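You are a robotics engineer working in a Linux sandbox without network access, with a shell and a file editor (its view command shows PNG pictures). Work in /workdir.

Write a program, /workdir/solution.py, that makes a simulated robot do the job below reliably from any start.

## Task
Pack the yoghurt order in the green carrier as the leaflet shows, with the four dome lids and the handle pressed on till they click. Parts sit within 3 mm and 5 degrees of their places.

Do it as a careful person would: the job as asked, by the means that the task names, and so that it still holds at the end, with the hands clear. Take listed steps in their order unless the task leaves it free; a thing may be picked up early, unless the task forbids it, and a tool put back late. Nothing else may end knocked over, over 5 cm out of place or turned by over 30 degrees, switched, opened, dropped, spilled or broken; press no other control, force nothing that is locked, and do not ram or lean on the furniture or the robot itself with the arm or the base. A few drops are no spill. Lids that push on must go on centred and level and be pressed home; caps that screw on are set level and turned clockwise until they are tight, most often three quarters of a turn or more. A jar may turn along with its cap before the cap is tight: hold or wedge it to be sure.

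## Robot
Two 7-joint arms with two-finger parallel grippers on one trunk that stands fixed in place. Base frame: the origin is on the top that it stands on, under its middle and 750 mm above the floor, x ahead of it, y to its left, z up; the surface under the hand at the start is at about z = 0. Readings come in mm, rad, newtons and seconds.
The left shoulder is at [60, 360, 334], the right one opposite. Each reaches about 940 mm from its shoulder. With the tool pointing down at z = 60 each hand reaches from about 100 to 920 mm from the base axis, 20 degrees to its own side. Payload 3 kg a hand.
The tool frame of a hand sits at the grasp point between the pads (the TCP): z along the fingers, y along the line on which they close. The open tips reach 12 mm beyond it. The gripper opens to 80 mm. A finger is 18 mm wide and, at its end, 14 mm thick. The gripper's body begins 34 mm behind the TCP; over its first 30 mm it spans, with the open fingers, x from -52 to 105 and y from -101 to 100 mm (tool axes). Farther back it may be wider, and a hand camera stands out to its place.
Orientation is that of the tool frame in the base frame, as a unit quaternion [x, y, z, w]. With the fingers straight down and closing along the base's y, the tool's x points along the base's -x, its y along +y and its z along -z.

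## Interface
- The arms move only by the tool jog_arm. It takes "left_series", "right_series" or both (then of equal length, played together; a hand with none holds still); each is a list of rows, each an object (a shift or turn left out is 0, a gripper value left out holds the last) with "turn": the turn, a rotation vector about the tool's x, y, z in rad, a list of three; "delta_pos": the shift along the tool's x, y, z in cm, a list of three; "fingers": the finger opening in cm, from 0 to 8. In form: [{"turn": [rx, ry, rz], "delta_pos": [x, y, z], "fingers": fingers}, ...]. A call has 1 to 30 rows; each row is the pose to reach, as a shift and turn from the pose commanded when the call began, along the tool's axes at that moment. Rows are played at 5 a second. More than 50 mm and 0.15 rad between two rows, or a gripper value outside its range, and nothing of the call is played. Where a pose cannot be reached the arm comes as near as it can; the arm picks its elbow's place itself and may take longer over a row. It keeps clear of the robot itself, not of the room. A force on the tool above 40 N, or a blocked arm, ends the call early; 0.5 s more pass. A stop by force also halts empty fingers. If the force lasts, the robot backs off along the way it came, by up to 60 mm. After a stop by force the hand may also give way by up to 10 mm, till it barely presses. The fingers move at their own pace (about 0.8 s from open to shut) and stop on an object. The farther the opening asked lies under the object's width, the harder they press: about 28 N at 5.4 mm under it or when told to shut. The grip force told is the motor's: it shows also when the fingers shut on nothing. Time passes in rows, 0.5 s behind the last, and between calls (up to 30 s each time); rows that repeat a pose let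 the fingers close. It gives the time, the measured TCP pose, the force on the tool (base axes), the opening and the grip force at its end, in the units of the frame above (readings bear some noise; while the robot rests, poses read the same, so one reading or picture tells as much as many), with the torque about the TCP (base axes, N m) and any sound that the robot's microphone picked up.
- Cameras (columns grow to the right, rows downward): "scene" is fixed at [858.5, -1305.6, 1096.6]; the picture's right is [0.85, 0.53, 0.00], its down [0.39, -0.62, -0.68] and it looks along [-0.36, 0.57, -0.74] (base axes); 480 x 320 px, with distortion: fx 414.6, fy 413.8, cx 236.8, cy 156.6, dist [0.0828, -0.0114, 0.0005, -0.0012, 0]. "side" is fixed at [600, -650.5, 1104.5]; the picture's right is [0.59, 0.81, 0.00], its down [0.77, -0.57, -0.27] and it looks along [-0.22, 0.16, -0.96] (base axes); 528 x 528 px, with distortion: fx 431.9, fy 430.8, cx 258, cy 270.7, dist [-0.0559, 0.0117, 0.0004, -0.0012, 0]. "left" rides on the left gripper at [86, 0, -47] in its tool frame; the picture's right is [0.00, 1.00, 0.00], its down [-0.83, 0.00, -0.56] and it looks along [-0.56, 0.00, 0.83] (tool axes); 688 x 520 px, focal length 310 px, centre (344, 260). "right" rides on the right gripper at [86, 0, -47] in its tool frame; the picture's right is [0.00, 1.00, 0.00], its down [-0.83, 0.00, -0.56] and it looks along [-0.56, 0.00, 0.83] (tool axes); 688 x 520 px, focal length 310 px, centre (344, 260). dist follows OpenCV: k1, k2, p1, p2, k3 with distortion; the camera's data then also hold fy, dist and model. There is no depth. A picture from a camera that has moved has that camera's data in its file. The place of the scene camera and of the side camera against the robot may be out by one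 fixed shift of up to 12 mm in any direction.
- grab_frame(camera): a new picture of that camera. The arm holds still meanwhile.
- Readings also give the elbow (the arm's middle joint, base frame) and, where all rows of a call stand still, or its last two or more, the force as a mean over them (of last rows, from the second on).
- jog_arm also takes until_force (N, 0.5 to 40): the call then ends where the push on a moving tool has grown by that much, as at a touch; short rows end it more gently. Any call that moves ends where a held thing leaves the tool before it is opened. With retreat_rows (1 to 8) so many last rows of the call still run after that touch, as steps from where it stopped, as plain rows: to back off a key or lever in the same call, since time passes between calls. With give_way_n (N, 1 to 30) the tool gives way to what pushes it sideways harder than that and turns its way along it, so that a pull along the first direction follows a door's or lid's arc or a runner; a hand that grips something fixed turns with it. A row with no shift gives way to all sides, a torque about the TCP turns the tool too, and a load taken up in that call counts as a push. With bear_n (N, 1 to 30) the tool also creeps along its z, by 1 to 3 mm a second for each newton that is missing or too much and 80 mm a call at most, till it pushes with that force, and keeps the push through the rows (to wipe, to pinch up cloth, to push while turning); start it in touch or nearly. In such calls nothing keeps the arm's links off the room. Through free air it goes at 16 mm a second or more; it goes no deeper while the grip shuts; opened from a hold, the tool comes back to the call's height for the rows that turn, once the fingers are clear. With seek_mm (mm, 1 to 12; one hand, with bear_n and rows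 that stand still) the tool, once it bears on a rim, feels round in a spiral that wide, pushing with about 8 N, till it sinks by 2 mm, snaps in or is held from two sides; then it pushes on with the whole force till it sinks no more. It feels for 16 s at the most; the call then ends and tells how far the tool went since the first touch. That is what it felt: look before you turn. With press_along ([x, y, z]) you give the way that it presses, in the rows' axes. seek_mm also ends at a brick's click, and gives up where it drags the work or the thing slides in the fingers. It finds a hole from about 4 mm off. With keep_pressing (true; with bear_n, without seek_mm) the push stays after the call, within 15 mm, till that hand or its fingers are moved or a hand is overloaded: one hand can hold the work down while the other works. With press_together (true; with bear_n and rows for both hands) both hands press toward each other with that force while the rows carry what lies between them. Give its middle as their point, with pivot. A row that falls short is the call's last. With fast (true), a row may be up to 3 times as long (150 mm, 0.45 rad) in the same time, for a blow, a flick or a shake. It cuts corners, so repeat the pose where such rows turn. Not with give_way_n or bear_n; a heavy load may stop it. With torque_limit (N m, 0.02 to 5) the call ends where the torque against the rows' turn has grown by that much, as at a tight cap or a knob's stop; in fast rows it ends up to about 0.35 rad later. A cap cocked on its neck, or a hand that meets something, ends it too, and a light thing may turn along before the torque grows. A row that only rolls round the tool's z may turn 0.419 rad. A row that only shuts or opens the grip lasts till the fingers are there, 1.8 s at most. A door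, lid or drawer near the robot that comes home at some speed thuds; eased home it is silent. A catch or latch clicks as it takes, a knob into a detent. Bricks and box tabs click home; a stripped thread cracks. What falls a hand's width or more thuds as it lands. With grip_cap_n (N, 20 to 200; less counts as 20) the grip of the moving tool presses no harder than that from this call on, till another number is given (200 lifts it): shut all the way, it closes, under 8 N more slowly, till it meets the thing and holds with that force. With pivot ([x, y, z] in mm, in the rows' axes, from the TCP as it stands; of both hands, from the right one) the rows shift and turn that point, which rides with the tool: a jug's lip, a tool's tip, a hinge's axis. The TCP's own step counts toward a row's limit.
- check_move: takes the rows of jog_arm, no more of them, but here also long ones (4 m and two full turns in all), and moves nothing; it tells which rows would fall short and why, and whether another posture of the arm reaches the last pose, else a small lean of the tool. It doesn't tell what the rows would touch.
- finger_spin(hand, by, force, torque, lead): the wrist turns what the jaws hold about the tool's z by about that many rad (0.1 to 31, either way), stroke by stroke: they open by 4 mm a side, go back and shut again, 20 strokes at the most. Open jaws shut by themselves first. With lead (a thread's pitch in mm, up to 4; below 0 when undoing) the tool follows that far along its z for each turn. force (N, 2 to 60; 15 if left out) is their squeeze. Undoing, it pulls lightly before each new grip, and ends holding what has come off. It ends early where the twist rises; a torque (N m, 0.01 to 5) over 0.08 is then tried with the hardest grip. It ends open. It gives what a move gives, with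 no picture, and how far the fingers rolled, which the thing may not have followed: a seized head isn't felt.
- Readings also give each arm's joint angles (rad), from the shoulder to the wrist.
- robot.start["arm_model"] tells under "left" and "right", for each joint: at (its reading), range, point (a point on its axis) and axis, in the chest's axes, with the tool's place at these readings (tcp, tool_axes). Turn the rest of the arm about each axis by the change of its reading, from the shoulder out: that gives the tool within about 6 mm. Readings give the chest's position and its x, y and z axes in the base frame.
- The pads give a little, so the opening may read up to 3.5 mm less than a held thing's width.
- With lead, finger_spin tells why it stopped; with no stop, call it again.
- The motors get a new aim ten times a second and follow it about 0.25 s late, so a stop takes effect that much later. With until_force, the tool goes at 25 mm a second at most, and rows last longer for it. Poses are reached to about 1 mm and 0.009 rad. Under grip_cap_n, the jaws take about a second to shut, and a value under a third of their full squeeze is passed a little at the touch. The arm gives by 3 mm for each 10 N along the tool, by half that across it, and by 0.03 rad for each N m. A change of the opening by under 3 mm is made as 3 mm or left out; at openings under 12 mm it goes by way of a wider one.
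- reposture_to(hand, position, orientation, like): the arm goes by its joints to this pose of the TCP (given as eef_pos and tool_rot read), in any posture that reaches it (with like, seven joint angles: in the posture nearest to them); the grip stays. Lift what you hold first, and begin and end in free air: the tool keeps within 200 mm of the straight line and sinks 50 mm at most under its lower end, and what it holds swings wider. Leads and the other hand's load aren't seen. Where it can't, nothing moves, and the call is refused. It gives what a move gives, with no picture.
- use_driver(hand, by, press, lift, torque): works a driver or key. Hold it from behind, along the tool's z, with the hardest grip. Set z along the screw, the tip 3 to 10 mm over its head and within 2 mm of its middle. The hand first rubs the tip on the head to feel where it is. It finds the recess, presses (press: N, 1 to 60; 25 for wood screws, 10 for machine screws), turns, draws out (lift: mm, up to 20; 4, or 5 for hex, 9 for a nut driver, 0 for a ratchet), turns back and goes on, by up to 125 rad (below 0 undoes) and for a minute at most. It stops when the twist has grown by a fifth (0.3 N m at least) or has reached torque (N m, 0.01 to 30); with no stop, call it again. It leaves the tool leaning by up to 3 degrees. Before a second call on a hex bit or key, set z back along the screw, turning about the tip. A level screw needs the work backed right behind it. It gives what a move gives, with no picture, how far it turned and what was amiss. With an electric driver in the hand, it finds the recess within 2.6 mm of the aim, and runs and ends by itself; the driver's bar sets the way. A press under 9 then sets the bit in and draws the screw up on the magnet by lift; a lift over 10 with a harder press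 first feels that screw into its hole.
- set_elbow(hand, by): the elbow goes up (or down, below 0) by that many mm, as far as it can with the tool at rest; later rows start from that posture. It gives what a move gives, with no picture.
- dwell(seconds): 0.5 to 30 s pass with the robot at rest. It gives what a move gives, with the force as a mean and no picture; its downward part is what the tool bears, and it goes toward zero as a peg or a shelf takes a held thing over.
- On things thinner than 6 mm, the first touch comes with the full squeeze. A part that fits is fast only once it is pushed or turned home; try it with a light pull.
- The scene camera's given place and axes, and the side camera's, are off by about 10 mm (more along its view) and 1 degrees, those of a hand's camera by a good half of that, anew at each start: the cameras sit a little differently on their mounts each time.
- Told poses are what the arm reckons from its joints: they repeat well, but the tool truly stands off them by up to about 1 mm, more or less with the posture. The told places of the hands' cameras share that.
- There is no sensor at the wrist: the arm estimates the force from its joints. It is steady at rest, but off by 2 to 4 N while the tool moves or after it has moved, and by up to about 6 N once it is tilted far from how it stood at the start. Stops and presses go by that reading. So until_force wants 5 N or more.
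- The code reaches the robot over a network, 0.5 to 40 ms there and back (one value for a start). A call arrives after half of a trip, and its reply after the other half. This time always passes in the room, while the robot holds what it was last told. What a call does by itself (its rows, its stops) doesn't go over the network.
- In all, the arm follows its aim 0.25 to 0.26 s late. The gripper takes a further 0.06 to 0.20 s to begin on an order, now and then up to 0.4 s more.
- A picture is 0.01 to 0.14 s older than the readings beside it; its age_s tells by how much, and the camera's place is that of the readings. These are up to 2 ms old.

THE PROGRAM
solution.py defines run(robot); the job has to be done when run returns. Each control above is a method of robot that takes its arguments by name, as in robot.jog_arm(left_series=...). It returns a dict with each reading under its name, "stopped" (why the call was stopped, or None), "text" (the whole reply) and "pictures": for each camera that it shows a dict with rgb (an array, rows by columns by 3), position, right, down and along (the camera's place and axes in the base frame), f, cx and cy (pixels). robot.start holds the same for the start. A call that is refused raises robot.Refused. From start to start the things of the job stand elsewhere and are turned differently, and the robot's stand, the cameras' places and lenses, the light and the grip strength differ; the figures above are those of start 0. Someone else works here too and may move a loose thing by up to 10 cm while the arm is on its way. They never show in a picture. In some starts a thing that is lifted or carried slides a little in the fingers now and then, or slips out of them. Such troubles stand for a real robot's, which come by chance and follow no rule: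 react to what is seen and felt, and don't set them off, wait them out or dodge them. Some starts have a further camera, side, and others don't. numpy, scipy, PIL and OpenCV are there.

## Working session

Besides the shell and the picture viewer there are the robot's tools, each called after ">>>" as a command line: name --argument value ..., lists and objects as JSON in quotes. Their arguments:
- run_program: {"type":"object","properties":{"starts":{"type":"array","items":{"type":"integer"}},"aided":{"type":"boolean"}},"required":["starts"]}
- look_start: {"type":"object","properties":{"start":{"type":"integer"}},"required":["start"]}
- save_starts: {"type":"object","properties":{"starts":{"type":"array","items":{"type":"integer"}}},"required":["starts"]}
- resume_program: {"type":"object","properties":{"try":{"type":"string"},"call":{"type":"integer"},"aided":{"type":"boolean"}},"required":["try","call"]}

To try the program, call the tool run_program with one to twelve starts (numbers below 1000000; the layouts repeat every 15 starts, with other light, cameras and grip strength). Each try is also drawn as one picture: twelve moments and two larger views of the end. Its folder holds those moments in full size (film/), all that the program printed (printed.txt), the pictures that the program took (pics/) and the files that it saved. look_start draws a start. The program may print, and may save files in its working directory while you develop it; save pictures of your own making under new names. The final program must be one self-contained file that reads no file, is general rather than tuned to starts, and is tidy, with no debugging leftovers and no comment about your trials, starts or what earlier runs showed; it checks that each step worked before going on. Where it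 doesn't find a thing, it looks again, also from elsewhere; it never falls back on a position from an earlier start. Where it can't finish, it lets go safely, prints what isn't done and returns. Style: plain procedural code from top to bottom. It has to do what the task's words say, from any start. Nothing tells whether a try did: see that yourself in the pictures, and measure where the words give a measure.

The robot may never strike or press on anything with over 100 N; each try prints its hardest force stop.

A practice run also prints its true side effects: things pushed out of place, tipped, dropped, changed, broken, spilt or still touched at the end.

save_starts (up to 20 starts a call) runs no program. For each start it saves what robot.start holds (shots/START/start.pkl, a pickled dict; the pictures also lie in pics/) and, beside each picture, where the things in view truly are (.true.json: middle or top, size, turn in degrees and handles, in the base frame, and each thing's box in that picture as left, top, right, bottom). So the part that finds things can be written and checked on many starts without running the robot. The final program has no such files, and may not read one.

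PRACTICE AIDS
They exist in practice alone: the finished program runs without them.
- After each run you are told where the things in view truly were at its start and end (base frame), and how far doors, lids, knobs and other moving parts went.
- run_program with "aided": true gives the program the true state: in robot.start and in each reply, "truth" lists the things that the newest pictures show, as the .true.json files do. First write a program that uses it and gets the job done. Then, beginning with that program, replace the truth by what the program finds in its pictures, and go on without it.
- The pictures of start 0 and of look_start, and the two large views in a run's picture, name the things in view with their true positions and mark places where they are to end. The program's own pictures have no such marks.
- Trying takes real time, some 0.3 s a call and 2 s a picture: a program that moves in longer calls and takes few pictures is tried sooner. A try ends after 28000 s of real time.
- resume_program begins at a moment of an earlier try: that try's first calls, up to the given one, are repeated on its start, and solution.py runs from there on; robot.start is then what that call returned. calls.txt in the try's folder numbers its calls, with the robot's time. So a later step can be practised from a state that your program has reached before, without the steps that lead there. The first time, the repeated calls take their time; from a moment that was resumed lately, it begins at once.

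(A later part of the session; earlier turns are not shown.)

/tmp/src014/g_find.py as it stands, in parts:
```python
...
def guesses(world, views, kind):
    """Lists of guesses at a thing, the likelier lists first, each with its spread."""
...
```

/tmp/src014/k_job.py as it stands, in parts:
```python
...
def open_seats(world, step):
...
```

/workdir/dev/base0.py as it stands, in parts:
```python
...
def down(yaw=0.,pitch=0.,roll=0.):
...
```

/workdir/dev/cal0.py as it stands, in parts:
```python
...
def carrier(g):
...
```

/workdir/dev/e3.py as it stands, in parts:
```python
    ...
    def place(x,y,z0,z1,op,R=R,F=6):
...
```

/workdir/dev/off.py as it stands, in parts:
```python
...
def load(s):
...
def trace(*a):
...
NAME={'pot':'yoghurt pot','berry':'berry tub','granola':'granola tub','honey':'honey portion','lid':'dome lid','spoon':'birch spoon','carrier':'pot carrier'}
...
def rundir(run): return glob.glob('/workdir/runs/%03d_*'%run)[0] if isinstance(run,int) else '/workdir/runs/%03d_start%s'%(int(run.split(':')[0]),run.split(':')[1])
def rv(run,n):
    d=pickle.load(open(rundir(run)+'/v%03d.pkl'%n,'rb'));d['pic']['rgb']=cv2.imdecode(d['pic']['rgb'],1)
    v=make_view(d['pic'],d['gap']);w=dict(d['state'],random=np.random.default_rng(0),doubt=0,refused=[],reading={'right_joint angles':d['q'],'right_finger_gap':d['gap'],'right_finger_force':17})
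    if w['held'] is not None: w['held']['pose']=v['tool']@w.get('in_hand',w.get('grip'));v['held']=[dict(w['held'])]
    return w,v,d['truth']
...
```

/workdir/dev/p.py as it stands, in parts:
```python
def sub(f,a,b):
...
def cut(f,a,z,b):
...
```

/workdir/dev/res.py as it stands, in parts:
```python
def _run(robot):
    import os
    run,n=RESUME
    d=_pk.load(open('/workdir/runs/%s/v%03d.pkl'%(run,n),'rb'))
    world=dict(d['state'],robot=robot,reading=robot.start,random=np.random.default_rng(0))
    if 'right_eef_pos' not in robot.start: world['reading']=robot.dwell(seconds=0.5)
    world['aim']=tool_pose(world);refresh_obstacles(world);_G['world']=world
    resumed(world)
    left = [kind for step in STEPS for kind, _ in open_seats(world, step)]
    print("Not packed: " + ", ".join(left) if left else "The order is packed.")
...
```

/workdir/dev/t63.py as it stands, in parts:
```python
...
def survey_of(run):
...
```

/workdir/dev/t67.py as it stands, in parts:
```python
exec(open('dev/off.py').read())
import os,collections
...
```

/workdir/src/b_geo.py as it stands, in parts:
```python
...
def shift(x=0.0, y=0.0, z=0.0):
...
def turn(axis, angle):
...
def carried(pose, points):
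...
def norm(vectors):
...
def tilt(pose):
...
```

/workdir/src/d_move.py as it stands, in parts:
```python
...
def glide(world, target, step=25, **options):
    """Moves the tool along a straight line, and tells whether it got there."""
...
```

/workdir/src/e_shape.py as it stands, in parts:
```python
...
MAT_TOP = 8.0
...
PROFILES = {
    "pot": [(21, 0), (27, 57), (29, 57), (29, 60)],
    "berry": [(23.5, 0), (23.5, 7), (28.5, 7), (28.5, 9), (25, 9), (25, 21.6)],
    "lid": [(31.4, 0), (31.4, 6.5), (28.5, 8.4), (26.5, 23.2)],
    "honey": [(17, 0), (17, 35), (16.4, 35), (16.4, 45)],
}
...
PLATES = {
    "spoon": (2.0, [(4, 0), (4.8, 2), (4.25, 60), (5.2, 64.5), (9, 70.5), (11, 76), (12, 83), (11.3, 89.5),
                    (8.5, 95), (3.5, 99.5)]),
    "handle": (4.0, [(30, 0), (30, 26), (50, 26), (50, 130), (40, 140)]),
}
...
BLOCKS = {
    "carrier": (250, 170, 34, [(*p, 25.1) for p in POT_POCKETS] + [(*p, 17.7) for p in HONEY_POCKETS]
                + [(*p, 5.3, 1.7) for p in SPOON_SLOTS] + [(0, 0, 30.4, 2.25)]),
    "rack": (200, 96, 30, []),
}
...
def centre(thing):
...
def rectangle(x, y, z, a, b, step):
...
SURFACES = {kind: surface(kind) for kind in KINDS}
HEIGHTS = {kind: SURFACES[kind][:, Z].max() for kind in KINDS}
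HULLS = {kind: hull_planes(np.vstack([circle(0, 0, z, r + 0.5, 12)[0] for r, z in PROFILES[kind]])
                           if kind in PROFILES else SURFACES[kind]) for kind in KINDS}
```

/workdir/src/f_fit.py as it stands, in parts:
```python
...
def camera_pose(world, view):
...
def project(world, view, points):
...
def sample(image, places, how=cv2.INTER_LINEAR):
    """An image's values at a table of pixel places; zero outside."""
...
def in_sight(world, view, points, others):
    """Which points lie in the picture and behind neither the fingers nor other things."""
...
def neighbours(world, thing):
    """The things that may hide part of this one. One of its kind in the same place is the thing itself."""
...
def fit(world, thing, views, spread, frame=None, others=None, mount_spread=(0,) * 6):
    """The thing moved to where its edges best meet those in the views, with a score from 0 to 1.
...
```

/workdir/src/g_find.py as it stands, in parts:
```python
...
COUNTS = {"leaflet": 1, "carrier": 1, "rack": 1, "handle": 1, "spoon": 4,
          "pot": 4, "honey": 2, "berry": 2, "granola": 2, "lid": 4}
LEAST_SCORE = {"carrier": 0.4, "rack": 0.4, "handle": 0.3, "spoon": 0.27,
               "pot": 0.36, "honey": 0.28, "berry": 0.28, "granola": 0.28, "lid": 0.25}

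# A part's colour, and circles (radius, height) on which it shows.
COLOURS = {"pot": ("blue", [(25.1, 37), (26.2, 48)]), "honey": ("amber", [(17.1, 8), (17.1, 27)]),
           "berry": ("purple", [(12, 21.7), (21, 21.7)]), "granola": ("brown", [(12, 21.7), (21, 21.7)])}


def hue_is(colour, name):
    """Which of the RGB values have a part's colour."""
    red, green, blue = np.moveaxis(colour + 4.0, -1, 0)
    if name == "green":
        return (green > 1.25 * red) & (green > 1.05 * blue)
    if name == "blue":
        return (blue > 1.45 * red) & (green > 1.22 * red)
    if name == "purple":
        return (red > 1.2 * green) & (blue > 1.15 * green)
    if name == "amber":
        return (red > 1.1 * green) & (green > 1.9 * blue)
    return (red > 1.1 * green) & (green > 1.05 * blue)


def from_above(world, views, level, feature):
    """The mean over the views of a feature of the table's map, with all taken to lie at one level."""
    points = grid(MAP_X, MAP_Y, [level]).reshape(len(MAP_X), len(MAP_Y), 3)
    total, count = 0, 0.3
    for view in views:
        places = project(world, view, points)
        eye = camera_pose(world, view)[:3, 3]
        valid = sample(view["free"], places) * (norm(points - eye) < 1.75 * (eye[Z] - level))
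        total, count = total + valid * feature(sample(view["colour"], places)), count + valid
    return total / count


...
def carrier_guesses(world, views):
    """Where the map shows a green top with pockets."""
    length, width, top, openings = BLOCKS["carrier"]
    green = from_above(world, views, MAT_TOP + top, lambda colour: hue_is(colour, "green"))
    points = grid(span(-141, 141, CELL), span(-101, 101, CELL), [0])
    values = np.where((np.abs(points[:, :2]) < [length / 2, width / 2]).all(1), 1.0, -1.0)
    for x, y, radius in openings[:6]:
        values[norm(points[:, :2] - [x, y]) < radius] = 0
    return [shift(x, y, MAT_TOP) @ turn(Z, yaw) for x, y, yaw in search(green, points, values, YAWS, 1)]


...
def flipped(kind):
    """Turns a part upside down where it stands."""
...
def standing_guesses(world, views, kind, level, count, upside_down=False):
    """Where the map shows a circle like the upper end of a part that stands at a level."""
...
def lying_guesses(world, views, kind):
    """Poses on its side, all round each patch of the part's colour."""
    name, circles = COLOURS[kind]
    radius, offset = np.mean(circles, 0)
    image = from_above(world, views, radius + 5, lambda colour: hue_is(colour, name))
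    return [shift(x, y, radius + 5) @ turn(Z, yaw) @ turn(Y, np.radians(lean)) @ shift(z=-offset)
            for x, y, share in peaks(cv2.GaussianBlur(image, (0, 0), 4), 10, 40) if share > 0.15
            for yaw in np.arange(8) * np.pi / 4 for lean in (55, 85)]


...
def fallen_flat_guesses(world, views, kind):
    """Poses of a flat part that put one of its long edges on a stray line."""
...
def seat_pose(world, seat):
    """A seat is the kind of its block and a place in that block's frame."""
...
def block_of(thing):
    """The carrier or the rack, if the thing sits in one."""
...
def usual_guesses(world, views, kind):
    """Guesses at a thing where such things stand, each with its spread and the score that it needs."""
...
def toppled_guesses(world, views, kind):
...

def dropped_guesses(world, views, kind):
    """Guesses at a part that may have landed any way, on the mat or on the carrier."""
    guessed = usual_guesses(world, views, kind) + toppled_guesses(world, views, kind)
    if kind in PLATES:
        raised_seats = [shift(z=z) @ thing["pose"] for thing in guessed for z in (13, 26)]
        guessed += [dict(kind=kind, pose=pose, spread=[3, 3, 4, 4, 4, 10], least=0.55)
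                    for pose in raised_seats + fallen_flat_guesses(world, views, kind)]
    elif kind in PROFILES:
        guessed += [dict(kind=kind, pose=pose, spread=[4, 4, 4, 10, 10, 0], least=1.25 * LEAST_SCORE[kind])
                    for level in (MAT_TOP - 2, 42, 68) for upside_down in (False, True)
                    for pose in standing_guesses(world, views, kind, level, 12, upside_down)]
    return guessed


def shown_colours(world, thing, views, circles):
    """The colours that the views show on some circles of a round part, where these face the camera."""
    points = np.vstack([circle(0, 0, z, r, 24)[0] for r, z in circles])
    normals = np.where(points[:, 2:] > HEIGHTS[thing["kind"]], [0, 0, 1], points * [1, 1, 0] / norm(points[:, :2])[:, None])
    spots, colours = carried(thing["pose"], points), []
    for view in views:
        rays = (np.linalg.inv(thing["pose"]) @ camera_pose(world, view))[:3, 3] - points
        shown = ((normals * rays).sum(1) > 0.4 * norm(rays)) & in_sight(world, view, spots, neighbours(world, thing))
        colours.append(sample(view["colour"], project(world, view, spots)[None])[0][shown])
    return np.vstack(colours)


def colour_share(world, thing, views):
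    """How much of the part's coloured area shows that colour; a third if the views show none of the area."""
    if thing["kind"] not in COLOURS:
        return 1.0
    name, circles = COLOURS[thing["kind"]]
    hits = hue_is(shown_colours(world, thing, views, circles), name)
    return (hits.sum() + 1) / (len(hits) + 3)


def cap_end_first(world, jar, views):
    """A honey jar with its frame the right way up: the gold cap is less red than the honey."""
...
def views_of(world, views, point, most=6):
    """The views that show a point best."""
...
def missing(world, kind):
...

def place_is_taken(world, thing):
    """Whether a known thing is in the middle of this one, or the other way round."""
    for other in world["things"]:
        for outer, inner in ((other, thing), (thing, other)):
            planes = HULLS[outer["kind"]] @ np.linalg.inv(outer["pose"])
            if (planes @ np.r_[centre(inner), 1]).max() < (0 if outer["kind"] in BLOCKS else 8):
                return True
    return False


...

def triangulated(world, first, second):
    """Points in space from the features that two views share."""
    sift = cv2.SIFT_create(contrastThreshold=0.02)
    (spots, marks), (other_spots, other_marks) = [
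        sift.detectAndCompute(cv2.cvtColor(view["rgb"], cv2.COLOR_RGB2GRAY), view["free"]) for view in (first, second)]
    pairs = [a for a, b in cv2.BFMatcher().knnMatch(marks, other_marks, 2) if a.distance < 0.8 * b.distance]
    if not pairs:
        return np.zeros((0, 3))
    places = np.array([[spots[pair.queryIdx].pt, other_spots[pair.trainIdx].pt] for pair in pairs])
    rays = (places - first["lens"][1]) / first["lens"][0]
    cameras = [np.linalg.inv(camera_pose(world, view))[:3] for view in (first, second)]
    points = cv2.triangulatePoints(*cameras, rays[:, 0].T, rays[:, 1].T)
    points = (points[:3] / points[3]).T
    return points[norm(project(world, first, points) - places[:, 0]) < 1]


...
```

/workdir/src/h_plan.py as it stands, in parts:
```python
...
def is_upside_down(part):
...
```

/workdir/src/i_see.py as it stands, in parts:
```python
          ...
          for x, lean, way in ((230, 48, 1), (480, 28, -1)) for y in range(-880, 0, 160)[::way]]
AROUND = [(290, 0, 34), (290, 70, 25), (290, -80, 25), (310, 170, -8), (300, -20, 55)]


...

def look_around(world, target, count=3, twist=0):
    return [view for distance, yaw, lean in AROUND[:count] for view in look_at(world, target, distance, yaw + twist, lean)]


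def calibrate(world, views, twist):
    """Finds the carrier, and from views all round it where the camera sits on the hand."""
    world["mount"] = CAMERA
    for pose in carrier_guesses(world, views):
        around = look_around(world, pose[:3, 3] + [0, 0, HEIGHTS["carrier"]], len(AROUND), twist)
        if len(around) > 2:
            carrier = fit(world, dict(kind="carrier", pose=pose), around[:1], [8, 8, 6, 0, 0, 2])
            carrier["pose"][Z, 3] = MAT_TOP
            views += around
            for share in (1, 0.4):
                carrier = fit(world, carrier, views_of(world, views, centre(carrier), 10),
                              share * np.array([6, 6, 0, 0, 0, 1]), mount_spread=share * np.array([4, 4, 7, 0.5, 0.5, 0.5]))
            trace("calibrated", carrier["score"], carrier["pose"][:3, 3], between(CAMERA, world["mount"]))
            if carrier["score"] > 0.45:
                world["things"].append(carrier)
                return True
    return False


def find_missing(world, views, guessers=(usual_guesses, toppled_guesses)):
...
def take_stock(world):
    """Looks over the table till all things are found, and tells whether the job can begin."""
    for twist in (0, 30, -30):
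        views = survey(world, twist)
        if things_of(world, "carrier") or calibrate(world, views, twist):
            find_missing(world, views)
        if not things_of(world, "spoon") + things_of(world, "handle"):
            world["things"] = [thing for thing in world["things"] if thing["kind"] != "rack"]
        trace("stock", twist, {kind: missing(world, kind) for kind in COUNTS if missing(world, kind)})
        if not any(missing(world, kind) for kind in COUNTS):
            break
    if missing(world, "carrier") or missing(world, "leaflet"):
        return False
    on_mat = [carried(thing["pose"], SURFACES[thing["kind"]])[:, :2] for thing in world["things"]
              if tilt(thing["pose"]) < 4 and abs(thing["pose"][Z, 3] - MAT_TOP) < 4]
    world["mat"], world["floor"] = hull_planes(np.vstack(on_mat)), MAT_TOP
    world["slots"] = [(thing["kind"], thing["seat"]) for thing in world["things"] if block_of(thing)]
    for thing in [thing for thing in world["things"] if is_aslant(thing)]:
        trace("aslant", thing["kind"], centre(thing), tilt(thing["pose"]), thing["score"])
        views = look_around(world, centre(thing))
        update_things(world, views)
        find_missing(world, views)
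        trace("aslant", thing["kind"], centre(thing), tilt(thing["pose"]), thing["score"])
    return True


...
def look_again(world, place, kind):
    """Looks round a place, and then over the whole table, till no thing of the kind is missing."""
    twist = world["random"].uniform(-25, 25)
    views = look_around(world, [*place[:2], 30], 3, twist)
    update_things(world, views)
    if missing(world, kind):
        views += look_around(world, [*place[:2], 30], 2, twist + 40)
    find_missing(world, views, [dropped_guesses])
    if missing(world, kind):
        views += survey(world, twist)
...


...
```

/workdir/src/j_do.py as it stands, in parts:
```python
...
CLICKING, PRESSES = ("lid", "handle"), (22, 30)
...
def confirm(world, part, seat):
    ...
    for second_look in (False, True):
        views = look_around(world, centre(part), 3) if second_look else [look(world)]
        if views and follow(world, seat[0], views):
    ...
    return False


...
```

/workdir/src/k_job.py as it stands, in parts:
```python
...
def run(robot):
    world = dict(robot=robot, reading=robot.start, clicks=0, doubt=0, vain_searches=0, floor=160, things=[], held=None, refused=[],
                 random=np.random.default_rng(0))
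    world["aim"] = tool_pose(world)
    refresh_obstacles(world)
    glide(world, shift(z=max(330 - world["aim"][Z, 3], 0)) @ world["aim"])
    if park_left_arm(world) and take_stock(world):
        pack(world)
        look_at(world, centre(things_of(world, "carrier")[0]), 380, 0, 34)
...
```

```bash
cd /workdir && for s in 60 61 62 63 64 65 66 67; do echo "== $s"; awk '/PLAN/{p=1} p' runs/017_start$s/log.txt | grep "DROP\|SLIP\|cands\|redness\|turn over\|other way\|gone\|no plan" | sed 's/np.float64//g; s/  */ /g; s/[(]\+/(/g; s/), /, /g' | cut -d' ' -f3- | cut -c1-150; done
```

```text
== 60
c80 gone pot [ 362. -672.4 39.9] 0.04
c84 cands pot [(0.69, 383, -607, 38, 3, (0.68, 383, -607, 38, 2, (0.48, 383, -612, 83, 166, (0.47, 381, -616, 92, 164)]
c131 DROP pot [ 350.2 -571.4 130.3] [ 377.9 -548.3 132.8]
c143 cands pot [(0.68, 345, -573, 40, 0, (0.68, 345, -573, 40, 0, (0.47, 346, -571, 80, 166)]
c287 DROP lid [ 524.7 -524.8 114. ] [ 476.8 -465.6 128.3]
c299 cands lid [(0.49, 545, -544, 23, 6, (0.49, 546, -545, 21, 3, (0.48, 545, -544, 26, 7, (0.37, 546, -545, 8, 172)]
c369 DROP honey [ 517.9 -276.7 133.8] [ 525.3 -318.4 141.6]
c381 cands honey [(0.39, 280, -444, 59, 3, (0.38, 468, -257, 25, 88, (0.37, 468, -257, 26, 85, (0.37, 468, -257, 26, 85)]
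c381 redness [ 4. 31.5]
== 61
c60 DROP pot [ 287.6 -729.7 131.5] [ 308.2 -682.5 137.2]
c73 cands pot [(0.51, 310, -688, 37, 82, (0.5, 310, -688, 37, 82, (0.5, 310, -688, 37, 82)]
c186 DROP berry [ 402. -185.7 115.1] [ 416.9 -213.9 127. ]
c198 cands berry [(0.4, 395, -169, 19, 2, (0.4, 395, -169, 19, 2)]
c228 DROP granola [ 428.3 -143.2 103.5] [ 452.9 -216.7 113.1]
c240 cands granola [(0.54, 419, -126, 25, 16, (0.54, 419, -126, 25, 16, (0.54, 419, -126, 26, 16, (0.5, 418, -126, 22, 167, (0.4, 421, -127, 33, 176)]
c386 DROP honey [ 378.4 -362.2 117.2] [ 363.5 -393.5 117.3]
c398 cands honey [(0.47, 386, -350, 34, 175, (0.43, 386, -349, 32, 3, (0.41, 387, -349, 28, 2, (0.4, 386, -351, 48, 3, (0.39, 356, -409, 42, 2)]
c398 redness [nan nan]
c426 turn over 12 [-1. 1. 1.3 2.3 1.4 1. 0.5]
== 62
c91 DROP pot [ 368.7 -597.3 125.9] [ 381.8 -520.6 136.1]
c104 cands pot [(0.46, 319, -663, 36, 80, (0.45, 319, -663, 36, 80)]
c156 SLIP pot [ 264. -731.7 55.7] 36.10
c164 gone pot [ 264.1 -731.6 49.7] 0.05
c168 cands pot [(0.65, 281, -706, 40, 1, (0.65, 281, -706, 40, 0)]
c198 DROP berry [ 490.3 -300.3 127.2] [ 478.7 -331.9 143.2]
c210 cands berry [(0.39, 496, -280, 18, 1, (0.39, 496, -280, 17, 0, (0.36, 496, -280, 12, 175)]
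c296 DROP lid [ 484.1 -763.1 106.9] [ 474.8 -712.3 117.9]
c309 cands lid [(0.5, 496, -764, 7, 170, (0.5, 496, -763, 25, 1, (0.5, 496, -763, 25, 1, (0.5, 496, -762, 29, 3, (0.49, 472, -617, 25, 3, (0.47, 454, 
c355 SLIP lid [ 368.4 -446.1 331.7] 42.40
c374 cands lid [(0.35, 483, -559, 21, 176, (0.31, 484, -558, 26, 12)]
c417 other way up 0.42 0.34
c452 turn over 3 [-1.1 1.1 1.5 2.4 1. 0.6 0.8]
c508 DROP honey [ 408.8 -271.9 152.9] [ 384.2 -315.8 173. ]
c520 cands honey [(0.33, 374, -240, 26, 86)]
c520 redness [39.4 21.2]
== 63
c166 no plan pot
c200 no plan pot
c234 no plan pot
c244 cands pot [(0.47, 366, -458, 90, 158)]
== 64
c235 DROP granola [ 480.2 -121.4 102.2] [ 479.6 -194. 110.6]
c247 cands granola [(0.57, 476, -87, 19, 2, (0.57, 476, -87, 19, 1, (0.57, 476, -87, 20, 1, (0.47, 476, -86, 13, 171)]
c291 SLIP None [ 519.2 -668.5 44.9] 22.00
c299 gone lid [ 520.5 -667.5 29.5] 0.01
c303 cands lid [(0.54, 542, -676, 15, 9, (0.53, 542, -676, 15, 9, (0.47, 542, -677, 23, 5, (0.47, 494, -751, 31, 7, (0.38, 542, -676, 12, 176)]
c392 DROP honey [ 362.9 -317.8 118.7] [ 341.4 -344.3 118.9]
c405 cands honey [(0.47, 364, -315, 23, 178, (0.45, 364, -315, 31, 0, (0.45, 364, -315, 31, 0, (0.36, 353, -81, 64, 6)]
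c405 redness [nan nan]
c434 turn over 14 [-1. 1.1 1.3 2.3 1.3 0.9 0.5]
== 65
c162 DROP granola [ 423.2 -335.2 109.6] [ 422. -369.9 127.5]
c174 cands granola [(0.58, 423, -321, 17, 0, (0.58, 423, -321, 17, 0, (0.58, 423, -321, 18, 1, (0.57, 422, -321, 11, 175, (0.39, 508, -616, 57, 172)]
c263 DROP lid [ 443.6 -620.5 123.1] [ 396.3 -591.5 133.3]
c275 cands lid [(0.66, 458, -703, 24, 177, (0.57, 457, -700, 39, 21, (0.54, 458, -703, 33, 16, (0.53, 459, -704, 29, 16, (0.49, 456, -698, 38, 178)]
c322 turn over 4 [-1.1 1.1 1.5 2.4 1. 0.5 0.9]
c395 SLIP honey [ 497. -204.9 189.9] 49.20
c396 DROP honey [ 469.5 -155.8 159. ] [ 496.9 -204.9 189.9]
c409 cands honey [(0.62, 466, -150, 27, 179, (0.58, 466, -150, 32, 0, (0.58, 466, -150, 32, 0, (0.58, 466, -150, 32, 0, (0.55, 465, -148, 40, 12, (0.4
c409 redness [nan nan]
c418 turn over 11 [-1.1 1.1 1.5 2.4 1. 0.5 0.8]
c435 SLIP None [ 468.6 -749.2 313.4] 54.20
c443 gone honey [ 472. -140. 30.5] 0.02
c447 cands honey [(0.74, 477, -124, 30, 179, (0.53, 477, -124, 36, 0, (0.53, 477, -124, 36, 0, (0.51, 476, -124, 41, 3, (0.5, 477, -124, 56, 177, (0.4
c447 redness [nan nan]
c456 turn over 11 [-1.1 1.1 1.5 2.4 1. 0.5 0.9]
c474 SLIP None [ 468. -749.9 313.4] 54.40
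c482 gone honey [ 472. -140. 30.5] 0.02
c486 cands honey [(0.73, 495, -221, 30, 179, (0.51, 495, -222, 34, 4, (0.51, 495, -222, 34, 4, (0.5, 495, -221, 38, 4, (0.45, 495, -216, 50, 171)]
c486 redness [nan nan]
c495 turn over 11 [-1.1 1. 1.5 2.3 1.1 0.6 0.8]
c513 SLIP None [ 468.1 -750.1 313.4] 54.20
c521 gone honey [ 472. -140. 30.5] 0.06
c525 cands honey [(0.62, 477, -126, 34, 1, (0.62, 477, -126, 34, 1, (0.62, 477, -126, 34, 1, (0.6, 477, -126, 25, 175, (0.43, 376, -385, 63, 7)]
c525 redness [nan nan]
== 66
c202 DROP granola [ 431.3 -253.2 108. ] [ 468.2 -303.7 126. ]
c214 cands granola [(0.5, 424, -246, 18, 1, (0.5, 424, -246, 18, 1, (0.44, 423, -246, 12, 172, (0.35, 424, -248, 25, 5)]
c245 DROP lid [ 500.9 -632.6 125.5] [ 502. -568.9 138.5]
c257 cands lid [(0.46, 486, -636, 27, 5, (0.34, 498, -662, 44, 9)]
c327 gone lid [ 498.2 -661.7 44.3] 0.03
c331 cands lid [(0.54, 511, -696, 25, 0, (0.53, 511, -696, 25, 0, (0.51, 511, -696, 8, 178, (0.49, 511, -696, 31, 2)]
== 67
c148 no plan pot
c158 cands pot [(0.55, 329, -499, 92, 156, (0.54, 404, -416, 90, 158, (0.46, 408, -496, 56, 178)]
```

```bash
cd /workdir && cat > dev/t70.py <<'E'
exec(open('dev/off.py').read())
# truth of a kind over time, printed when it changes
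run,kind=sys.argv[1:3];last={}
for f in sorted(glob.glob(rundir(run)+'/v*.pkl')):
    d=pickle.load(open(f,'rb'));T=[(tuple(int(x) for x in a['centre']),a['tilt']) for a in d['truth'] or [] if a['name']==NAME[kind]]
    new=[t for t in T if not any(norm(np.subtract(t[0],o[0]))<4 and abs(t[1]-o[1])<5 for o in last)]
    if new and d['state']['held'] is None: print(f[-7:-4],'c%d'%d['call'],new,end='; ');last=list(last)+new
print()
E
for s in 60 61 64 65; do python3 dev/t70.py 17:$s honey; done; awk '$2=="c418",$2=="c447"' runs/017_start65/log.txt | sed 's/  */ /g' | cut -c1-140
```

```text
000 c5 [((454, -119, 31), 0), ((524, -351, 31), 0)]; 118 c357 [((262, -451, 43), 0)]; 122 c373 [((469, -257, 25), 90)]; 131 c399 [((345, -749, 31), 0)]; 139 c422 [((464, -452, 43), 0)]; 
000 c5 [((403, -213, 31), 0), ((499, -96, 31), 0)]; 125 c390 [((386, -348, 31), 0)]; 135 c417 [((354, -409, 43), 0)]; 140 c438 [((539, 117, 299), 89)]; 141 c446 [((441, -124, 31), 180)]; 149 c469 [((368, -611, 43), 180)]; 
000 c5 [((350, -54, 31), 0), ((384, -288, 31), 0)]; 129 c396 [((364, -316, 31), 0)]; 139 c424 [((324, -360, 43), 0)]; 144 c447 [((537, 116, 305), 90)]; 145 c455 [((423, -60, 31), 180)]; 153 c478 [((323, -562, 43), 180)]; 
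000 c5 [((390, -69, 31), 0), ((501, -143, 31), 0)]; 123 c385 [((370, -399, 43), 0)]; 127 c401 [((466, -149, 31), 0)]; 136 c431 [((541, 115, 306), 89)]; 137 c439 [((477, -124, 31), 180)]; 146 c470 [((542, 116, 300), 92)]; 147 c478 [((495, -221, 31), 180)]; 157 c517 [((477, -126, 31), 0)]; 167 c545 [((370, -601, 43), 0)]; 
 693.9 c418 view 134
 693.9 c418 held 0.24 0.48 55 [ 0.5 -0.2 -1.9] [ 0.3 1.4 -0. ] 33.20 16.90 err [-0.7 0.3 1.2] tilt 0 
 693.9 c418 in hand err [-0.7 0.3 1.2] tilt 0
 693.9 c418 turn over 11 [-1.1 1.1 1.5 2.4 1. 0.5 0.8]
 699.4 c421 view 135
 699.4 c421 held 0.39 0.42 54 [ 0.2 -0. -0.6] [-0. 1.2 0. ] 33.20 16.90 err [-1.1 -1.5 0. ] tilt 88 
 699.4 c421 in hand err [-1.1 -1.5 0. ] tilt 88
 705.4 c423 left [0.2 0.1 0.1] [-0.2 -0.3 0. ] [ 2.1 -1.1 -1.6 2.3 1. 0.5 -0.8]
 708.7 c424 left [-0. -0.1 0.6] [ 0. 0.3 -0. ] [ 2.3 -1.2 -1.6 2.2 1.1 0.3 -0.8]
 710.8 c425 left grip 33.60 33.20
 715.2 c427 left [ 0.5 0.7 -1.2] [ 0. 0.3 -0. ] [ 1.8 -1. -1.6 2.4 0.9 0.7 -0.7]
 721.2 c431 view 136
 724.7 c432 left [ 3.4 -17.2 4.1] [-5.6 -0.2 -0.3] [ 2.9 -1. -1.6 1.8 -1.1 1.3 1.4]
 725.5 c433 left [ 4.5 0.8 202.4] [-5.2 0.2 0. ] [ 2.9 -1.2 -1.6 1.8 -1.2 1.4 1.5]
 726.2 c434 left [ 4.6 2. 224.1] [-5.2 -0. 0. ] [ 2.9 -1.2 -1.6 1.8 -1.2 1.4 1.5]
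 727.3 c435 SLIP None [ 468.6 -749.2 313.4] 54.20
 727.3 c435 ! None thud [-0.4 0.8 -0.4] [-0.7 0.3 0. 1.7 -0.3 1.6 -0.6]
 728.6 c436 left [0.1 0.4 0.7] [ 0. -0. 0.] [ 2.9 -0.9 -1.6 1.7 -0.9 1.4 1.4]
 731.5 c437 left [-1. -0.8 -0.3] [-0.1 -0. -0.1] [ 1.6 -1.3 -1.1 2.3 -1. 1.7 0.8]
 734.4 c439 view 137
 737.0 c441 view 138
 740.1 c443 view 139
 740.1 c443 rack 0.82 95 [ 0.4 -0. 0.2]
 740.1 c443 gone honey [ 472. -140. 30.5] 0.02
 743.0 c445 view 140
 746.2 c447 view 141
```

```bash
cd /workdir && f(){ awk -v a=$2 -v b=$3 '{c=substr($2,2)+0} c>=a&&c<=b' runs/017_start$1/log.txt | grep -v "in hand\|   view\|carrier\|below\|rack" | sed 's/np.float64//g; s/  */ /g' | cut -d' ' -f3- | cut -c1-130; echo; }; f 62 133 157; f 62 309 356; f 62 405 452; f 64 284 292; f 66 234 262
```

```text
c133 held 0.04 0.57 110 [-1.2 -1. -1.8] [ 0.3 -0.8 -0.1] 54.00 16.50 err [-1.1 1.1 1. ] tilt 82 
c133 bring ((0.8), 0, array([-0.4, 0. , 0. , 2.7, 0.1, 0.8, -3. ]))
c136 held 0.40 0.48 84 [ 0.4 -0. -0.9] [ 0.1 -0.2 -0. ] 54.00 17.00 err [ 1.8 -0.1 1.6] tilt 1 
c138 held 0.49 0.49 84 [ 0. -0. 0.1] [-0. 0.2 0. ] 54.00 17.20 err [2.1 0.3 1.3] tilt 1 
c140 ! stopped in row 15 FORCE None [ 0. 0.3 -2.3] 
c140 inserted 2.16 [-1.1, -1.4, 1.5] 54.00
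c143 confirm 0.51 119 [-0.6 0.3 0.9] 0.50 err [ 0.6 -0.4 0.4] tilt 0
c143 PLAN pot (-45, -45) [ 143.8 -613.4 25.8] 78.63 cost 22.97 lean -85.00 w 54 drop 0 False
c146 see 0.48 126 [ 2.3 -1. 1.6] 79.66 err [1.1 0.6 2.4] tilt 82
c148 see 0.48 122 [ 0.3 0.2 -0.7] 80.26 err [1.4 0.8 1.8] tilt 82
c150 gripped 49.00 16.60
c151 lifted 49.20 17.30
c152 held 0.06 0.09 48 [ 0.3 -0.2 -1.1] [0. 0.5 0.1] 49.20 17.30 err [12.9 -4.9 17. ] tilt 19 
c152 bring ((15.7), 0, array([-1.2, 0.1, 0.1, 2.6, 0. , 0.4, -2.1]))
c154 held 0.04 0.10 47 [-0.1 -0.2 -1.2] [ 0. -0.6 0.2] 49.00 16.40 err [-5.3 -8.7 18.1] tilt 16 
c155 ! stopped in row 6 FORCE None [ -0.1 0.2 -16.4] 
c156 SLIP pot [ 264. -731.7 55.7] 36.10
c156 ! stopped in row 7 (right hand): the held thing left the tool None [ -0.8 0.2 -27.7] 
c156 set aside [ 264.1 -731.6 49.7] 83.92

c309 cands lid [((0.5), 496, -764, 7, 170), ((0.5), 496, -763, 25, 1), ((0.5), 496, -763, 25, 1), ((0.5), 496, -762, 29, 3), ((0.4
c309 PLAN lid (45, 45) [ 342.1 -869.2 21.4] 16.48 cost 2.80 lean 30.00 w 58 drop 0 True
c312 see 0.32 156 [-0.1 -1. 1. ] 13.96 
c314 see 0.28 156 [-1. -0.5 -0.8] 15.39 
c316 gripped 49.60 16.40
c317 lifted 49.60 16.40
c318 held 0.12 0.15 118 [ 0.1 -0. -0.8] [ 0.1 -1.3 0.2] 49.60 16.40 
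c318 bring ((0.7), 0, array([-0.3, -0.2, -0.1, 2.8, -0. , 1. , 0. ]))
c321 held 0.12 0.20 122 [ 0.8 -0.7 0.2] [0.6 0.4 0.2] 48.30 18.70 
c323 held 0.17 0.16 120 [ 1.2 0.1 -0.2] [-0.1 -0.5 -0.1] 55.30 22.90 
c325 ! stopped in row 7 FORCE None [ 4.4 0.3 -8.7] 
c325 inserted 12.69 [1.6, -2.6, 1.9] 55.50
c327 held 0.12 0.21 123 [ 1. -0.7 -0.3] [ 0.3 -2.6 0.1] 55.50 22.40 
c329 ! stopped in row 7 FORCE None [ 5.1 -0.4 -8.7] 
c329 inserted 13.09 [2.2, -2.2, 1.0] 55.50
c340 bring ((0.8), 0, array([-0.5, -0.2, 0.1, 2.8, 0.1, 1. , 0.1]))
c342 held 0.11 0.19 116 [ 0.2 0.1 -1.6] [-0.3 -0.6 -0.3] 55.30 22.40 
c344 held 0.14 0.24 123 [ 1. -0.8 -0.7] [ 0.6 -3.1 0.3] 55.30 21.20 
c346 ! stopped in row 7 FORCE None [ 4.4 -0.1 -8.9] 
c346 inserted 12.89 [0.9, -0.9, 0.9] 55.30
c348 held 0.13 0.25 122 [ 1.4 -1.2 -1.3] [0.8 0. 0.5] 55.30 21.90 
c350 ! stopped in row 7 FORCE None [ 4.8 0.2 -9. ] 
c350 inserted 13.17 [1.1, -1.6, 0.7] 55.30
c355 SLIP lid [ 368.4 -446.1 331.7] 42.40
c355 ! stopped (right hand): the held thing left the tool thud [-16.4 -6.3 19.8] 

c406 held 0.39 0.39 120 [-0.1 -0. -0. ] [-0. 0.2 0.1] 51.50 17.10 err [ 0.1 0.3 -0.3] tilt 2 
c408 held 0.12 0.40 124 [ 1.4 -0. 0.3] [ 0.3 -0.7 0.1] 58.50 23.00 err [-0.1 -0.4 0.4] tilt 2 
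c410 inserted 2.91 [1.5, -2.2, 2.2] 58.70
c411 ! stopped in row 11 FORCE snap [ 6.4 0.3 -12.9] 
c411 pressed 22 0.41 [2.2, -1.2, 3.9] 58.70
c414 PLAN lid (-45, 45) [ 496.2 -764.1 7.4] 170.70 cost 0.53 lean 180.00 w 62 drop None False
c417 see 0.19 156 [-0.1 0.9 0.9] 172.15 
c417 other way up 0.42 0.34
c424 PLAN lid (-45, 45) [ 496.8 -763.6 23.9] 1.40 cost 1.29 lean 10.00 w 58 drop 0 True
c427 see 0.42 156 [-0.9 0.9 -3.1] 0.60 
c429 see 0.41 156 [ 0.4 -0.9 -0.4] 0.75 
c431 gripped 51.50 20.40
c432 lifted 51.10 19.50
c433 held 0.17 0.36 124 [-0.8 -0.6 -0.5] [-0.2 0.9 -0.1] 51.10 19.50 
c433 bring ((0.6), 0, array([-0.3, -0.1, -0. , 2.8, -0. , 0.6, 0. ]))
c435 held 0.29 0.30 124 [ 0.1 -0.1 0. ] [-0.2 0.1 -0. ] 51.10 18.40 
c437 held 0.14 0.36 125 [ 0.8 -0. 0.5] [-0.2 -0.9 -0. ] 58.50 23.50 
c439 inserted 3.14 [-0.8, -0.4, 1.4] 59.10
c440 ! stopped in row 13 FORCE snap [ 1.5 -1.1 -14.2] 
c440 pressed 22 0.24 [-1.4, -0.2, 4.1] 59.10
c443 PLAN lid (-45, -45) [ 486. -560.8 22.6] 177.97 cost 0.29 lean 180.00 w 62 drop None False
c446 see 0.43 156 [-1.3 1.3 -1.4] 178.70 
c448 see 0.42 156 [-0.1 -0.2 -0.1] 179.02 
c450 gripped 53.60 17.50
c451 lifted 53.40 17.60
c452 held 0.09 0.28 116 [-1.1 -0. 1.5] [ 0.1 -0.3 -0.1] 53.40 17.60 
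c452 turn over 3 [-1.1 1.1 1.5 2.4 1. 0.6 0.8]

c284 confirm 0.39 93 [ 1.6 1. -0.5] 0.67 err [ 1. 0.9 -0.3] tilt 0
c284 PLAN lid (45, 45) [ 520.2 -667.2 25.9] 12.71 cost 3.38 lean 40.00 w 58 drop 0 True
c287 see 0.40 156 [ 0.3 -0.1 3.5] 10.03 err [-3.5 -0.3 11.5] tilt 12
c289 see 0.35 156 [ 0. -0.3 -0. ] 9.96 err [-3.5 -0.5 11.5] tilt 12
c291 SLIP None [ 519.2 -668.5 44.9] 22.00
c291 ! stopped in row 1 (right hand): the held thing left the tool None [ 0.1 -0.1 -2. ] 
c291 gripped 22.00 0.70

c234 confirm 0.36 71 [ 1.1 1.5 -0.5] 0.75 err [-0.6 -1.1 -0.8] tilt 0
c234 PLAN lid (45, -45) [ 472.3 -756.3 21. ] 0.31 cost 0.85 lean 10.00 w 58 drop 0 True
c237 see 0.43 156 [-0.3 0.9 -0.9] 0.35 
c239 see 0.41 156 [-0.2 -0.2 -0.3] 0.55 
c241 gripped 51.20 17.30
c242 lifted 50.90 16.70
c243 held 0.11 0.35 127 [-0.2 -1.1 0.1] [ 0.3 1.4 -0.3] 50.90 16.70 
c243 bring ((0.3), 0, array([-0.3, -0.1, 0.1, 2.8, 0. , 0.6, -0.1]))
c245 DROP lid [ 500.9 -632.6 125.5] [ 502. -568.9 138.5]
c245 LOST 66.90 0.00 [ 502. -568.9 138.5]
c257 cands lid [((0.46), 486, -636, 27, 5), ((0.34), 498, -662, 44, 9)]
c257 PLAN lid (45, -45) [ 485.9 -637.5 20.9] 0.64 cost 1.31 lean 10.00 w 58 drop 0 True
c260 see 0.54 31 [ 0.7 -0.2 -0.7] 1.51 err [-0.4 -0.7 0.3] tilt 0
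c262 see 0.67 11 [ 0.4 0.4 -0.1] 0.95 err [-0.1 -0.3 0.2] tilt 0
```

```bash
cd /workdir && rm -rf /tmp/src017 && cp -r src /tmp/src017 && python3 - <<'E'
exec(open('/workdir/dev/p.py').read())
cut('g_find.py','def hue_is(colour, name):','def from_above(','''CARRIER_COLOUR = np.array([0.54, 1, 0.74])  # in neutral light


def hue_is(world, colour, name):
    """Which of the RGB values have a part's colour, once the light's cast is taken out."""
    red, green, blue = np.moveaxis(colour * world["balance"] + 4.0, -1, 0)
    if name == "green":
        return (green > 1.25 * red) & (green > 1.05 * blue)
    if name == "blue":
        return (red < 0.84 * green) & (blue > 0.95 * green)
    if name == "purple":
        return (red > 1.25 * green) & (blue > 1.15 * green)
    return (red > 1.12 * green) & (blue < (0.53 if name == "amber" else 0.85) * green)


def colours_at(world, view, points, others):
    """The colours of those points that a view shows."""
    return sample(view["colour"], project(world, view, points)[None])[0][in_sight(world, view, points, others)]


def balance_colours(world, carrier, views):
    length, width, top, _ = BLOCKS["carrier"]
    border = carried(carrier["pose"], rectangle(0, 0, top, length / 2 - 8, width / 2 - 8, 8)[0])
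    colour = np.median(np.vstack([colours_at(world, view, border, []) for view in views]), 0)
    world["balance"] = CARRIER_COLOUR * colour[1] / colour


''')
s=open('src/g_find.py').read()
s=s.replace('hue_is(colour, "green")','hue_is(world, colour, "green")').replace('lambda colour: hue_is(colour, name)','lambda colour: hue_is(world, colour, name)').replace('hue_is(shown_colours(','hue_is(world, shown_colours(').replace('(12, 21.7), (21, 21.7)])}\n\n\nCARRIER','(12, 21.7), (21, 21.7)])}\nCARRIER')
open('src/g_find.py','w').write(s)
sub('i_see.py','''                world["things"].append(carrier)
''','''                world["things"].append(carrier)
                balance_colours(world, carrier, around)
''')
cut('g_find.py','def dropped_guesses(','def shown_colours(','''def dropped_guesses(world, views, kind):
    """Guesses at a part that may have landed any way: on the mat, on the carrier, or in one of its seats."""
    if kind in BLOCKS:
        return usual_guesses(world, views, kind)
    least = 1.25 * LEAST_SCORE[kind]
    guessed = usual_guesses(world, views, kind) + toppled_guesses(world, views, kind)
    if kind in PLATES:
        raised_seats = [shift(z=z) @ thing["pose"] for thing in guessed for z in (13, 26)]
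        guessed += [dict(kind=kind, pose=pose, spread=[3, 3, 4, 4, 4, 10], least=0.66 if kind == "spoon" else 0.5)
                    for pose in raised_seats + fallen_flat_guesses(world, views, kind)]
    else:
        guessed += [dict(kind=kind, pose=pose, spread=[4, 4, 3, 9, 9, 0], least=least)
                    for level, upside_down in LANDINGS[kind]
                    for pose in standing_guesses(world, views, kind, level, 12, upside_down)]
    return guessed + [dict(kind=kind, pose=seat_pose(world, seat), seat=seat, spread=[1, 1, 1, 1, 1, 0], least=least)
                      for step in STEPS for other, seat in open_seats(world, step) if other == kind and kind not in CLICKING]


''')
sub('g_find.py','''
# A part's colour, and''','''
# Where else a round part may come to stand when it falls: at which level, and whether upside down.
LANDINGS = {"pot": [(42, False), (MAT_TOP, True)], "honey": [(42, False)]}
LANDINGS["berry"] = LANDINGS["granola"] = LANDINGS["lid"] = [
    (42, False), (70, False), (MAT_TOP - 2, True), (42, True), (70, True)]

# A part's colour, and''')
cut('g_find.py','def place_is_taken(','def triangulated(','''def gap_to(thing, points):
    """How far the nearest of some points is outside a thing; below 0 it is inside."""
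    planes = HULLS[thing["kind"]] @ np.linalg.inv(thing["pose"])
    return (points @ planes[:, :3].T + planes[:, 3]).max(-1).min()


def place_is_taken(world, thing):
    """Whether a known thing has this one's seat, or else is in the middle of it, or the other way round."""
    if "seat" in thing:
        return not open_seats(world, [(thing["kind"], thing["seat"])])
    return any(gap_to(outer, centre(inner)) < (0 if outer["kind"] in BLOCKS else 8)
               for other in world["things"] for outer, inner in ((other, thing), (thing, other)))


def unrest(world, thing):
    """How far a loose part is from a pose that it can rest in: it would float, or reach into something."""
    if thing["kind"] in BLOCKS or "seat" in thing:
        return 0
    points = carried(thing["pose"], SURFACES[thing["kind"]])
    floats, sinks = points[:, Z].min() - (0 if is_aslant(thing) else MAT_TOP), -points[:, Z].min()
    for other in neighbours(world, thing):
        floats = min(floats, gap_to(other, points))
        if other["kind"] not in BLOCKS and "lid" not in (thing["kind"], other["kind"]):
            sinks = max(sinks, -gap_to(other, points) - 6)
    return max(floats, sinks)


def merit(world, thing):
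    return thing["score"] - max(unrest(world, thing) - 2, 0) / 40


def is_aslant(thing):
    return thing["kind"] in PROFILES and 55 < abs(tilt(thing["pose"]) - 90) < 86.5


def refit(world, thing, views, spread):
    """Fits a thing again. A part that seems aslant, as on the mat's edge, or afloat is tried standing every way."""
    fits = [fit(world, thing, views, spread)]
    x, y, z = centre(thing) - [0, 0, HEIGHTS[thing["kind"]] / 2]
    stands = thing["kind"] in PROFILES and abs(tilt(thing["pose"]) - 90) > 55 and z < 25
    if stands and "seat" not in thing and (is_aslant(fits[0]) or unrest(world, fits[0]) > 2):
        poses = [shift(x, y, MAT_TOP), *(shift(x, y, 5.5) @ turn(Z, np.radians(np.arange(0, 360, 60))) @ turn(Y, 0.18))]
        way_up = flipped(thing["kind"]) if is_upside_down(thing) else np.eye(4)
        fits += [fit(world, dict(thing, pose=pose @ way_up), views, [3.5, 3.5, 1, 4, 4, 0]) for pose in poses]
    return max(fits, key=lambda seen: merit(world, seen))


def find_kind(world, views, kind, guesses):
    """Adds the missing things of one kind that the views show near the guesses."""
    found = []
    for thing in guesses(world, views, kind) if missing(world, kind) else []:
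        near = views_of(world, views, centre(thing))
        if len(near) > 1 and not place_is_taken(world, thing) and colour_share(world, thing, near) > 0.12:
            thing = fit(world, thing, near, thing["spread"])
            if thing["score"] > 0.6 * thing["least"]:
                thing = refit(world, thing, near, np.multiply(thing["spread"], 0.6))
                found += [thing] * int(merit(world, thing) > thing["least"] and colour_share(world, thing, near) > 0.2)
    found.sort(key=lambda thing: -merit(world, thing) - 0.1 * (block_of(thing) == "rack"))
    trace("cands", kind, [(round(float(merit(world, t)), 2), *centre(t).round().astype(int).tolist(), int(tilt(t["pose"])), *t.get("seat", [])[:1]) for t in found[:8]]) if found else 0
    for thing in found:
        if missing(world, kind) and not place_is_taken(world, thing):
            near = views_of(world, views, centre(thing))
            world["things"].append(cap_end_first(world, thing, near) if kind == "honey" else thing)


''')
cut('g_find.py','    spots, colours = carried(thing["pose"], points), []','def colour_share','''    colours = [np.zeros((0, 3))]
    for view in views:
        rays = (np.linalg.inv(thing["pose"]) @ camera_pose(world, view))[:3, 3] - points
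        facing = points[(normals * rays).sum(1) > 0.4 * norm(rays)]
        if len(facing):
            colours.append(colours_at(world, view, carried(thing["pose"], facing), neighbours(world, thing)))
    return np.vstack(colours)


''')
# views
sub('i_see.py','''AROUND = [(290, 0, 34), (290, 70, 25), (290, -80, 25), (310, 170, -8), (300, -20, 55)]
''','''# Ways to look at a place: the distance, the yaw and the lean.
STEEP, LOW, BEHIND = [(290, 0, 34), (290, 70, 25), (290, -80, 25)], [(300, -20, 55), (280, 40, 65)], [(310, 170, -8)]
''')
sub('i_see.py','''def look_around(world, target, count=3, twist=0):
    return [view for distance, yaw, lean in AROUND[:count] for''','''def look_around(world, target, ways, twist=0):
    return [view for distance, yaw, lean in ways for''')
sub('i_see.py','len(AROUND), twist)','STEEP + BEHIND + LOW[:1], twist)')
sub('i_see.py','views = look_around(world, centre(thing))','views = look_around(world, centre(thing), STEEP[1:] + LOW)')
sub('i_see.py','[*place[:2], 30], 3, twist)','[*place[:2], 30], STEEP, twist)')
sub('i_see.py','[*place[:2], 30], 2, twist + 40)','[*place[:2], 30], LOW, twist)')
sub('j_do.py','centre(part), 3) if second_look','centre(part), STEEP) if second_look')
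sub('k_job.py','''refused=[],
                 random''','''
                 refused=[], balance=np.ones(3), random'''.replace('\n','\n',1))
sub('k_job.py','held=None, \n','held=None,\n')
sub('k_job.py','''@ world["aim"])
''','''@ world["aim"])
    glide(world, shift(x=max(300 - world["aim"][X, 3], 0)) @ world["aim"])
''')
E
sed -i "s/w=dict(d\['state'\],random=np.random.default_rng(0),doubt=0/w=dict({'balance':np.ones(3),**d['state']},random=np.random.default_rng(0),doubt=0/" dev/off.py; sed -i "s/world=dict(d\['state'\],/world=dict({'balance':np.ones(3),**d['state']},/" dev/res.py; sed -n '/^def run/,$p' src/k_job.py; grep -n "aslant" runs/017_start6[24]/log.txt | cut -c1-140
```

```text
def run(robot):
    world = dict(robot=robot, reading=robot.start, clicks=0, doubt=0, vain_searches=0, floor=160, things=[], held=None,
                 refused=[], balance=np.ones(3), random=np.random.default_rng(0))
    world["aim"] = tool_pose(world)
    refresh_obstacles(world)
    glide(world, shift(z=max(330 - world["aim"][Z, 3], 0)) @ world["aim"])
    glide(world, shift(x=max(300 - world["aim"][X, 3], 0)) @ world["aim"])
    if park_left_arm(world) and take_stock(world):
        pack(world)
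        look_at(world, centre(things_of(world, "carrier")[0]), 380, 0, 34)
    left = [kind for step in STEPS for kind, _ in open_seats(world, step)]
    print("Not packed: " + ", ".join(left) if left else "The order is packed.")
runs/017_start62/log.txt:34:  47.8 c38 aslant granola [517.8 -26.7  15.2] 8.75 0.33
runs/017_start62/log.txt:38:  80.4 c44 aslant granola [516.7 -27.2  14.9] 11.26 0.50
runs/017_start62/log.txt:39:  80.4 c44 aslant lid [ 491.9 -848.5   20.6] 4.67 0.37
runs/017_start62/log.txt:43:  92.9 c52 aslant lid [ 492.4 -848.6   16.7] 3.96 0.40
runs/017_start62/log.txt:44:  92.9 c52 aslant lid [ 345.9 -871.7   20.1] 10.43 0.37
runs/017_start62/log.txt:48: 104.4 c59 aslant lid [ 344.1 -872.5   20.4] 9.98 0.45
runs/017_start64/log.txt:34:  49.2 c39 aslant pot [ 272.8 -908.4   35.7] 19.45 0.64
runs/017_start64/log.txt:38:  84.6 c46 aslant pot [ 273. -909.   37.] 19.34 0.65
runs/017_start64/log.txt:39:  84.6 c46 aslant lid [ 523.7 -666.4   17.7] 13.03 0.37
runs/017_start64/log.txt:43:  94.3 c52 aslant lid [ 523.9 -666.2   17.9] 12.88 0.52
runs/017_start64/log.txt:44:  94.3 c52 aslant lid [ 526.4 -854.    17. ] 11.31 0.37
runs/017_start64/log.txt:48: 104.6 c58 aslant lid [ 525.9 -853.9   17.2] 10.05 0.48
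```

```bash
cd /workdir && cat > dev/t71.py <<'E'
exec(open('dev/t63.py').read().split("if __name__")[0])
part=int(sys.argv[1])
for d in sorted(sum([glob.glob('runs/'+a) for a in sys.argv[2:]],[]))[part::2]:
    run='%d:%s'%(int(d.split('/')[-1][:3]),d.split('start')[-1]);t0=time.time()
    w,V,T=survey_of(run);w['things']=[t for t in w['things'] if t['kind'] in('carrier','leaflet')];w['held']=None
    if 'balance_colours' in globals(): balance_colours(w,w['things'][0],V[-5:])
    find_missing(w,V);o=[]
    for t in w['things']:
        if t['kind'] not in PROFILES: continue
        tr=min(T,key=lambda a:norm(centre(t)-a['centre']));e=centre(t)-tr['centre']
        if norm(e)<14 and tr['name']==NAME[t['kind']]:
            if norm(e[:2])>2.5 or abs(e[2])>2.5 or abs(tilt(t['pose'])-tr['tilt'])>6: o.append('%s e%.1f z%.1f t%d/%d'%(t['kind'],norm(e[:2]),e[2],tilt(t['pose']),tr['tilt']))
        elif t['kind']!='lid' or not 12<centre(t)[2]<22: o.append('%s? %s t%d'%(t['kind'],centre(t).round(),tilt(t['pose'])))
        if merit(w,t)<1.2*LEAST_SCORE[t['kind']]: o.append('%s low %.2f/%.2f'%(t['kind'],merit(w,t),t['score']))
    print(run,'%.0fs'%(time.time()-t0),{k:missing(w,k) for k in COUNTS if missing(w,k)} or '',*o,sep=' | ',flush=True)
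E
export OMP_NUM_THREADS=1; (python3 dev/t71.py 0 '014_*' '017_*' '012_*' '015_*' > /tmp/a0 2>&1 & python3 dev/t71.py 1 '014_*' '017_*' '012_*' '015_*' > /tmp/a1 2>&1; wait); cat /tmp/a0 /tmp/a1 | sort
```

```text
12:0 | 13s | 
12:11 | 14s | 
12:13 | 22s | 
12:14 | 13s | 
12:17 | 15s | 
12:22 | 20s |  | honey e1.4 z-2.7 t1/0 | honey low 0.30/0.30
12:24 | 16s | 
12:25 | 21s | 
12:27 | 20s | 
12:5 | 14s | 
12:6 | 14s | 
12:8 | 13s | 
14:30 | 13s | 
14:31 | 12s |  | lid e1.3 z0.0 t0/12
14:32 | 14s | 
14:33 | 21s | 
14:34 | 17s | 
14:35 | 14s | 
14:36 | 14s | 
14:37 | 20s | 
14:38 | 13s | 
14:40 | 20s | 
14:42 | 19s |  | honey e2.2 z-3.2 t86/90
14:44 | 12s |  | honey e2.7 z-2.5 t0/0
15:45 | 14s | 
15:46 | 13s |  | lid e2.4 z0.0 t2/12
15:48 | 24s | 
15:51 | 16s | 
15:54 | 16s |  | pot low 0.43/0.43 | lid low 0.29/0.29
15:58 | 26s | 
17:60 | 13s | 
17:61 | 14s |  | honey e0.5 z-4.0 t0/0
17:62 | 17s |  | pot low 0.41/0.41 | berry low 0.32/0.32 | granola low 0.33/0.33
17:63 | 19s |  | honey e1.6 z-3.1 t85/90 | honey low 0.30/0.37 | lid e1.8 z0.8 t1/12
17:64 | 17s |  | pot low 0.43/0.43
17:65 | 16s | 
17:66 | 17s | 
17:67 | 26s | 
```

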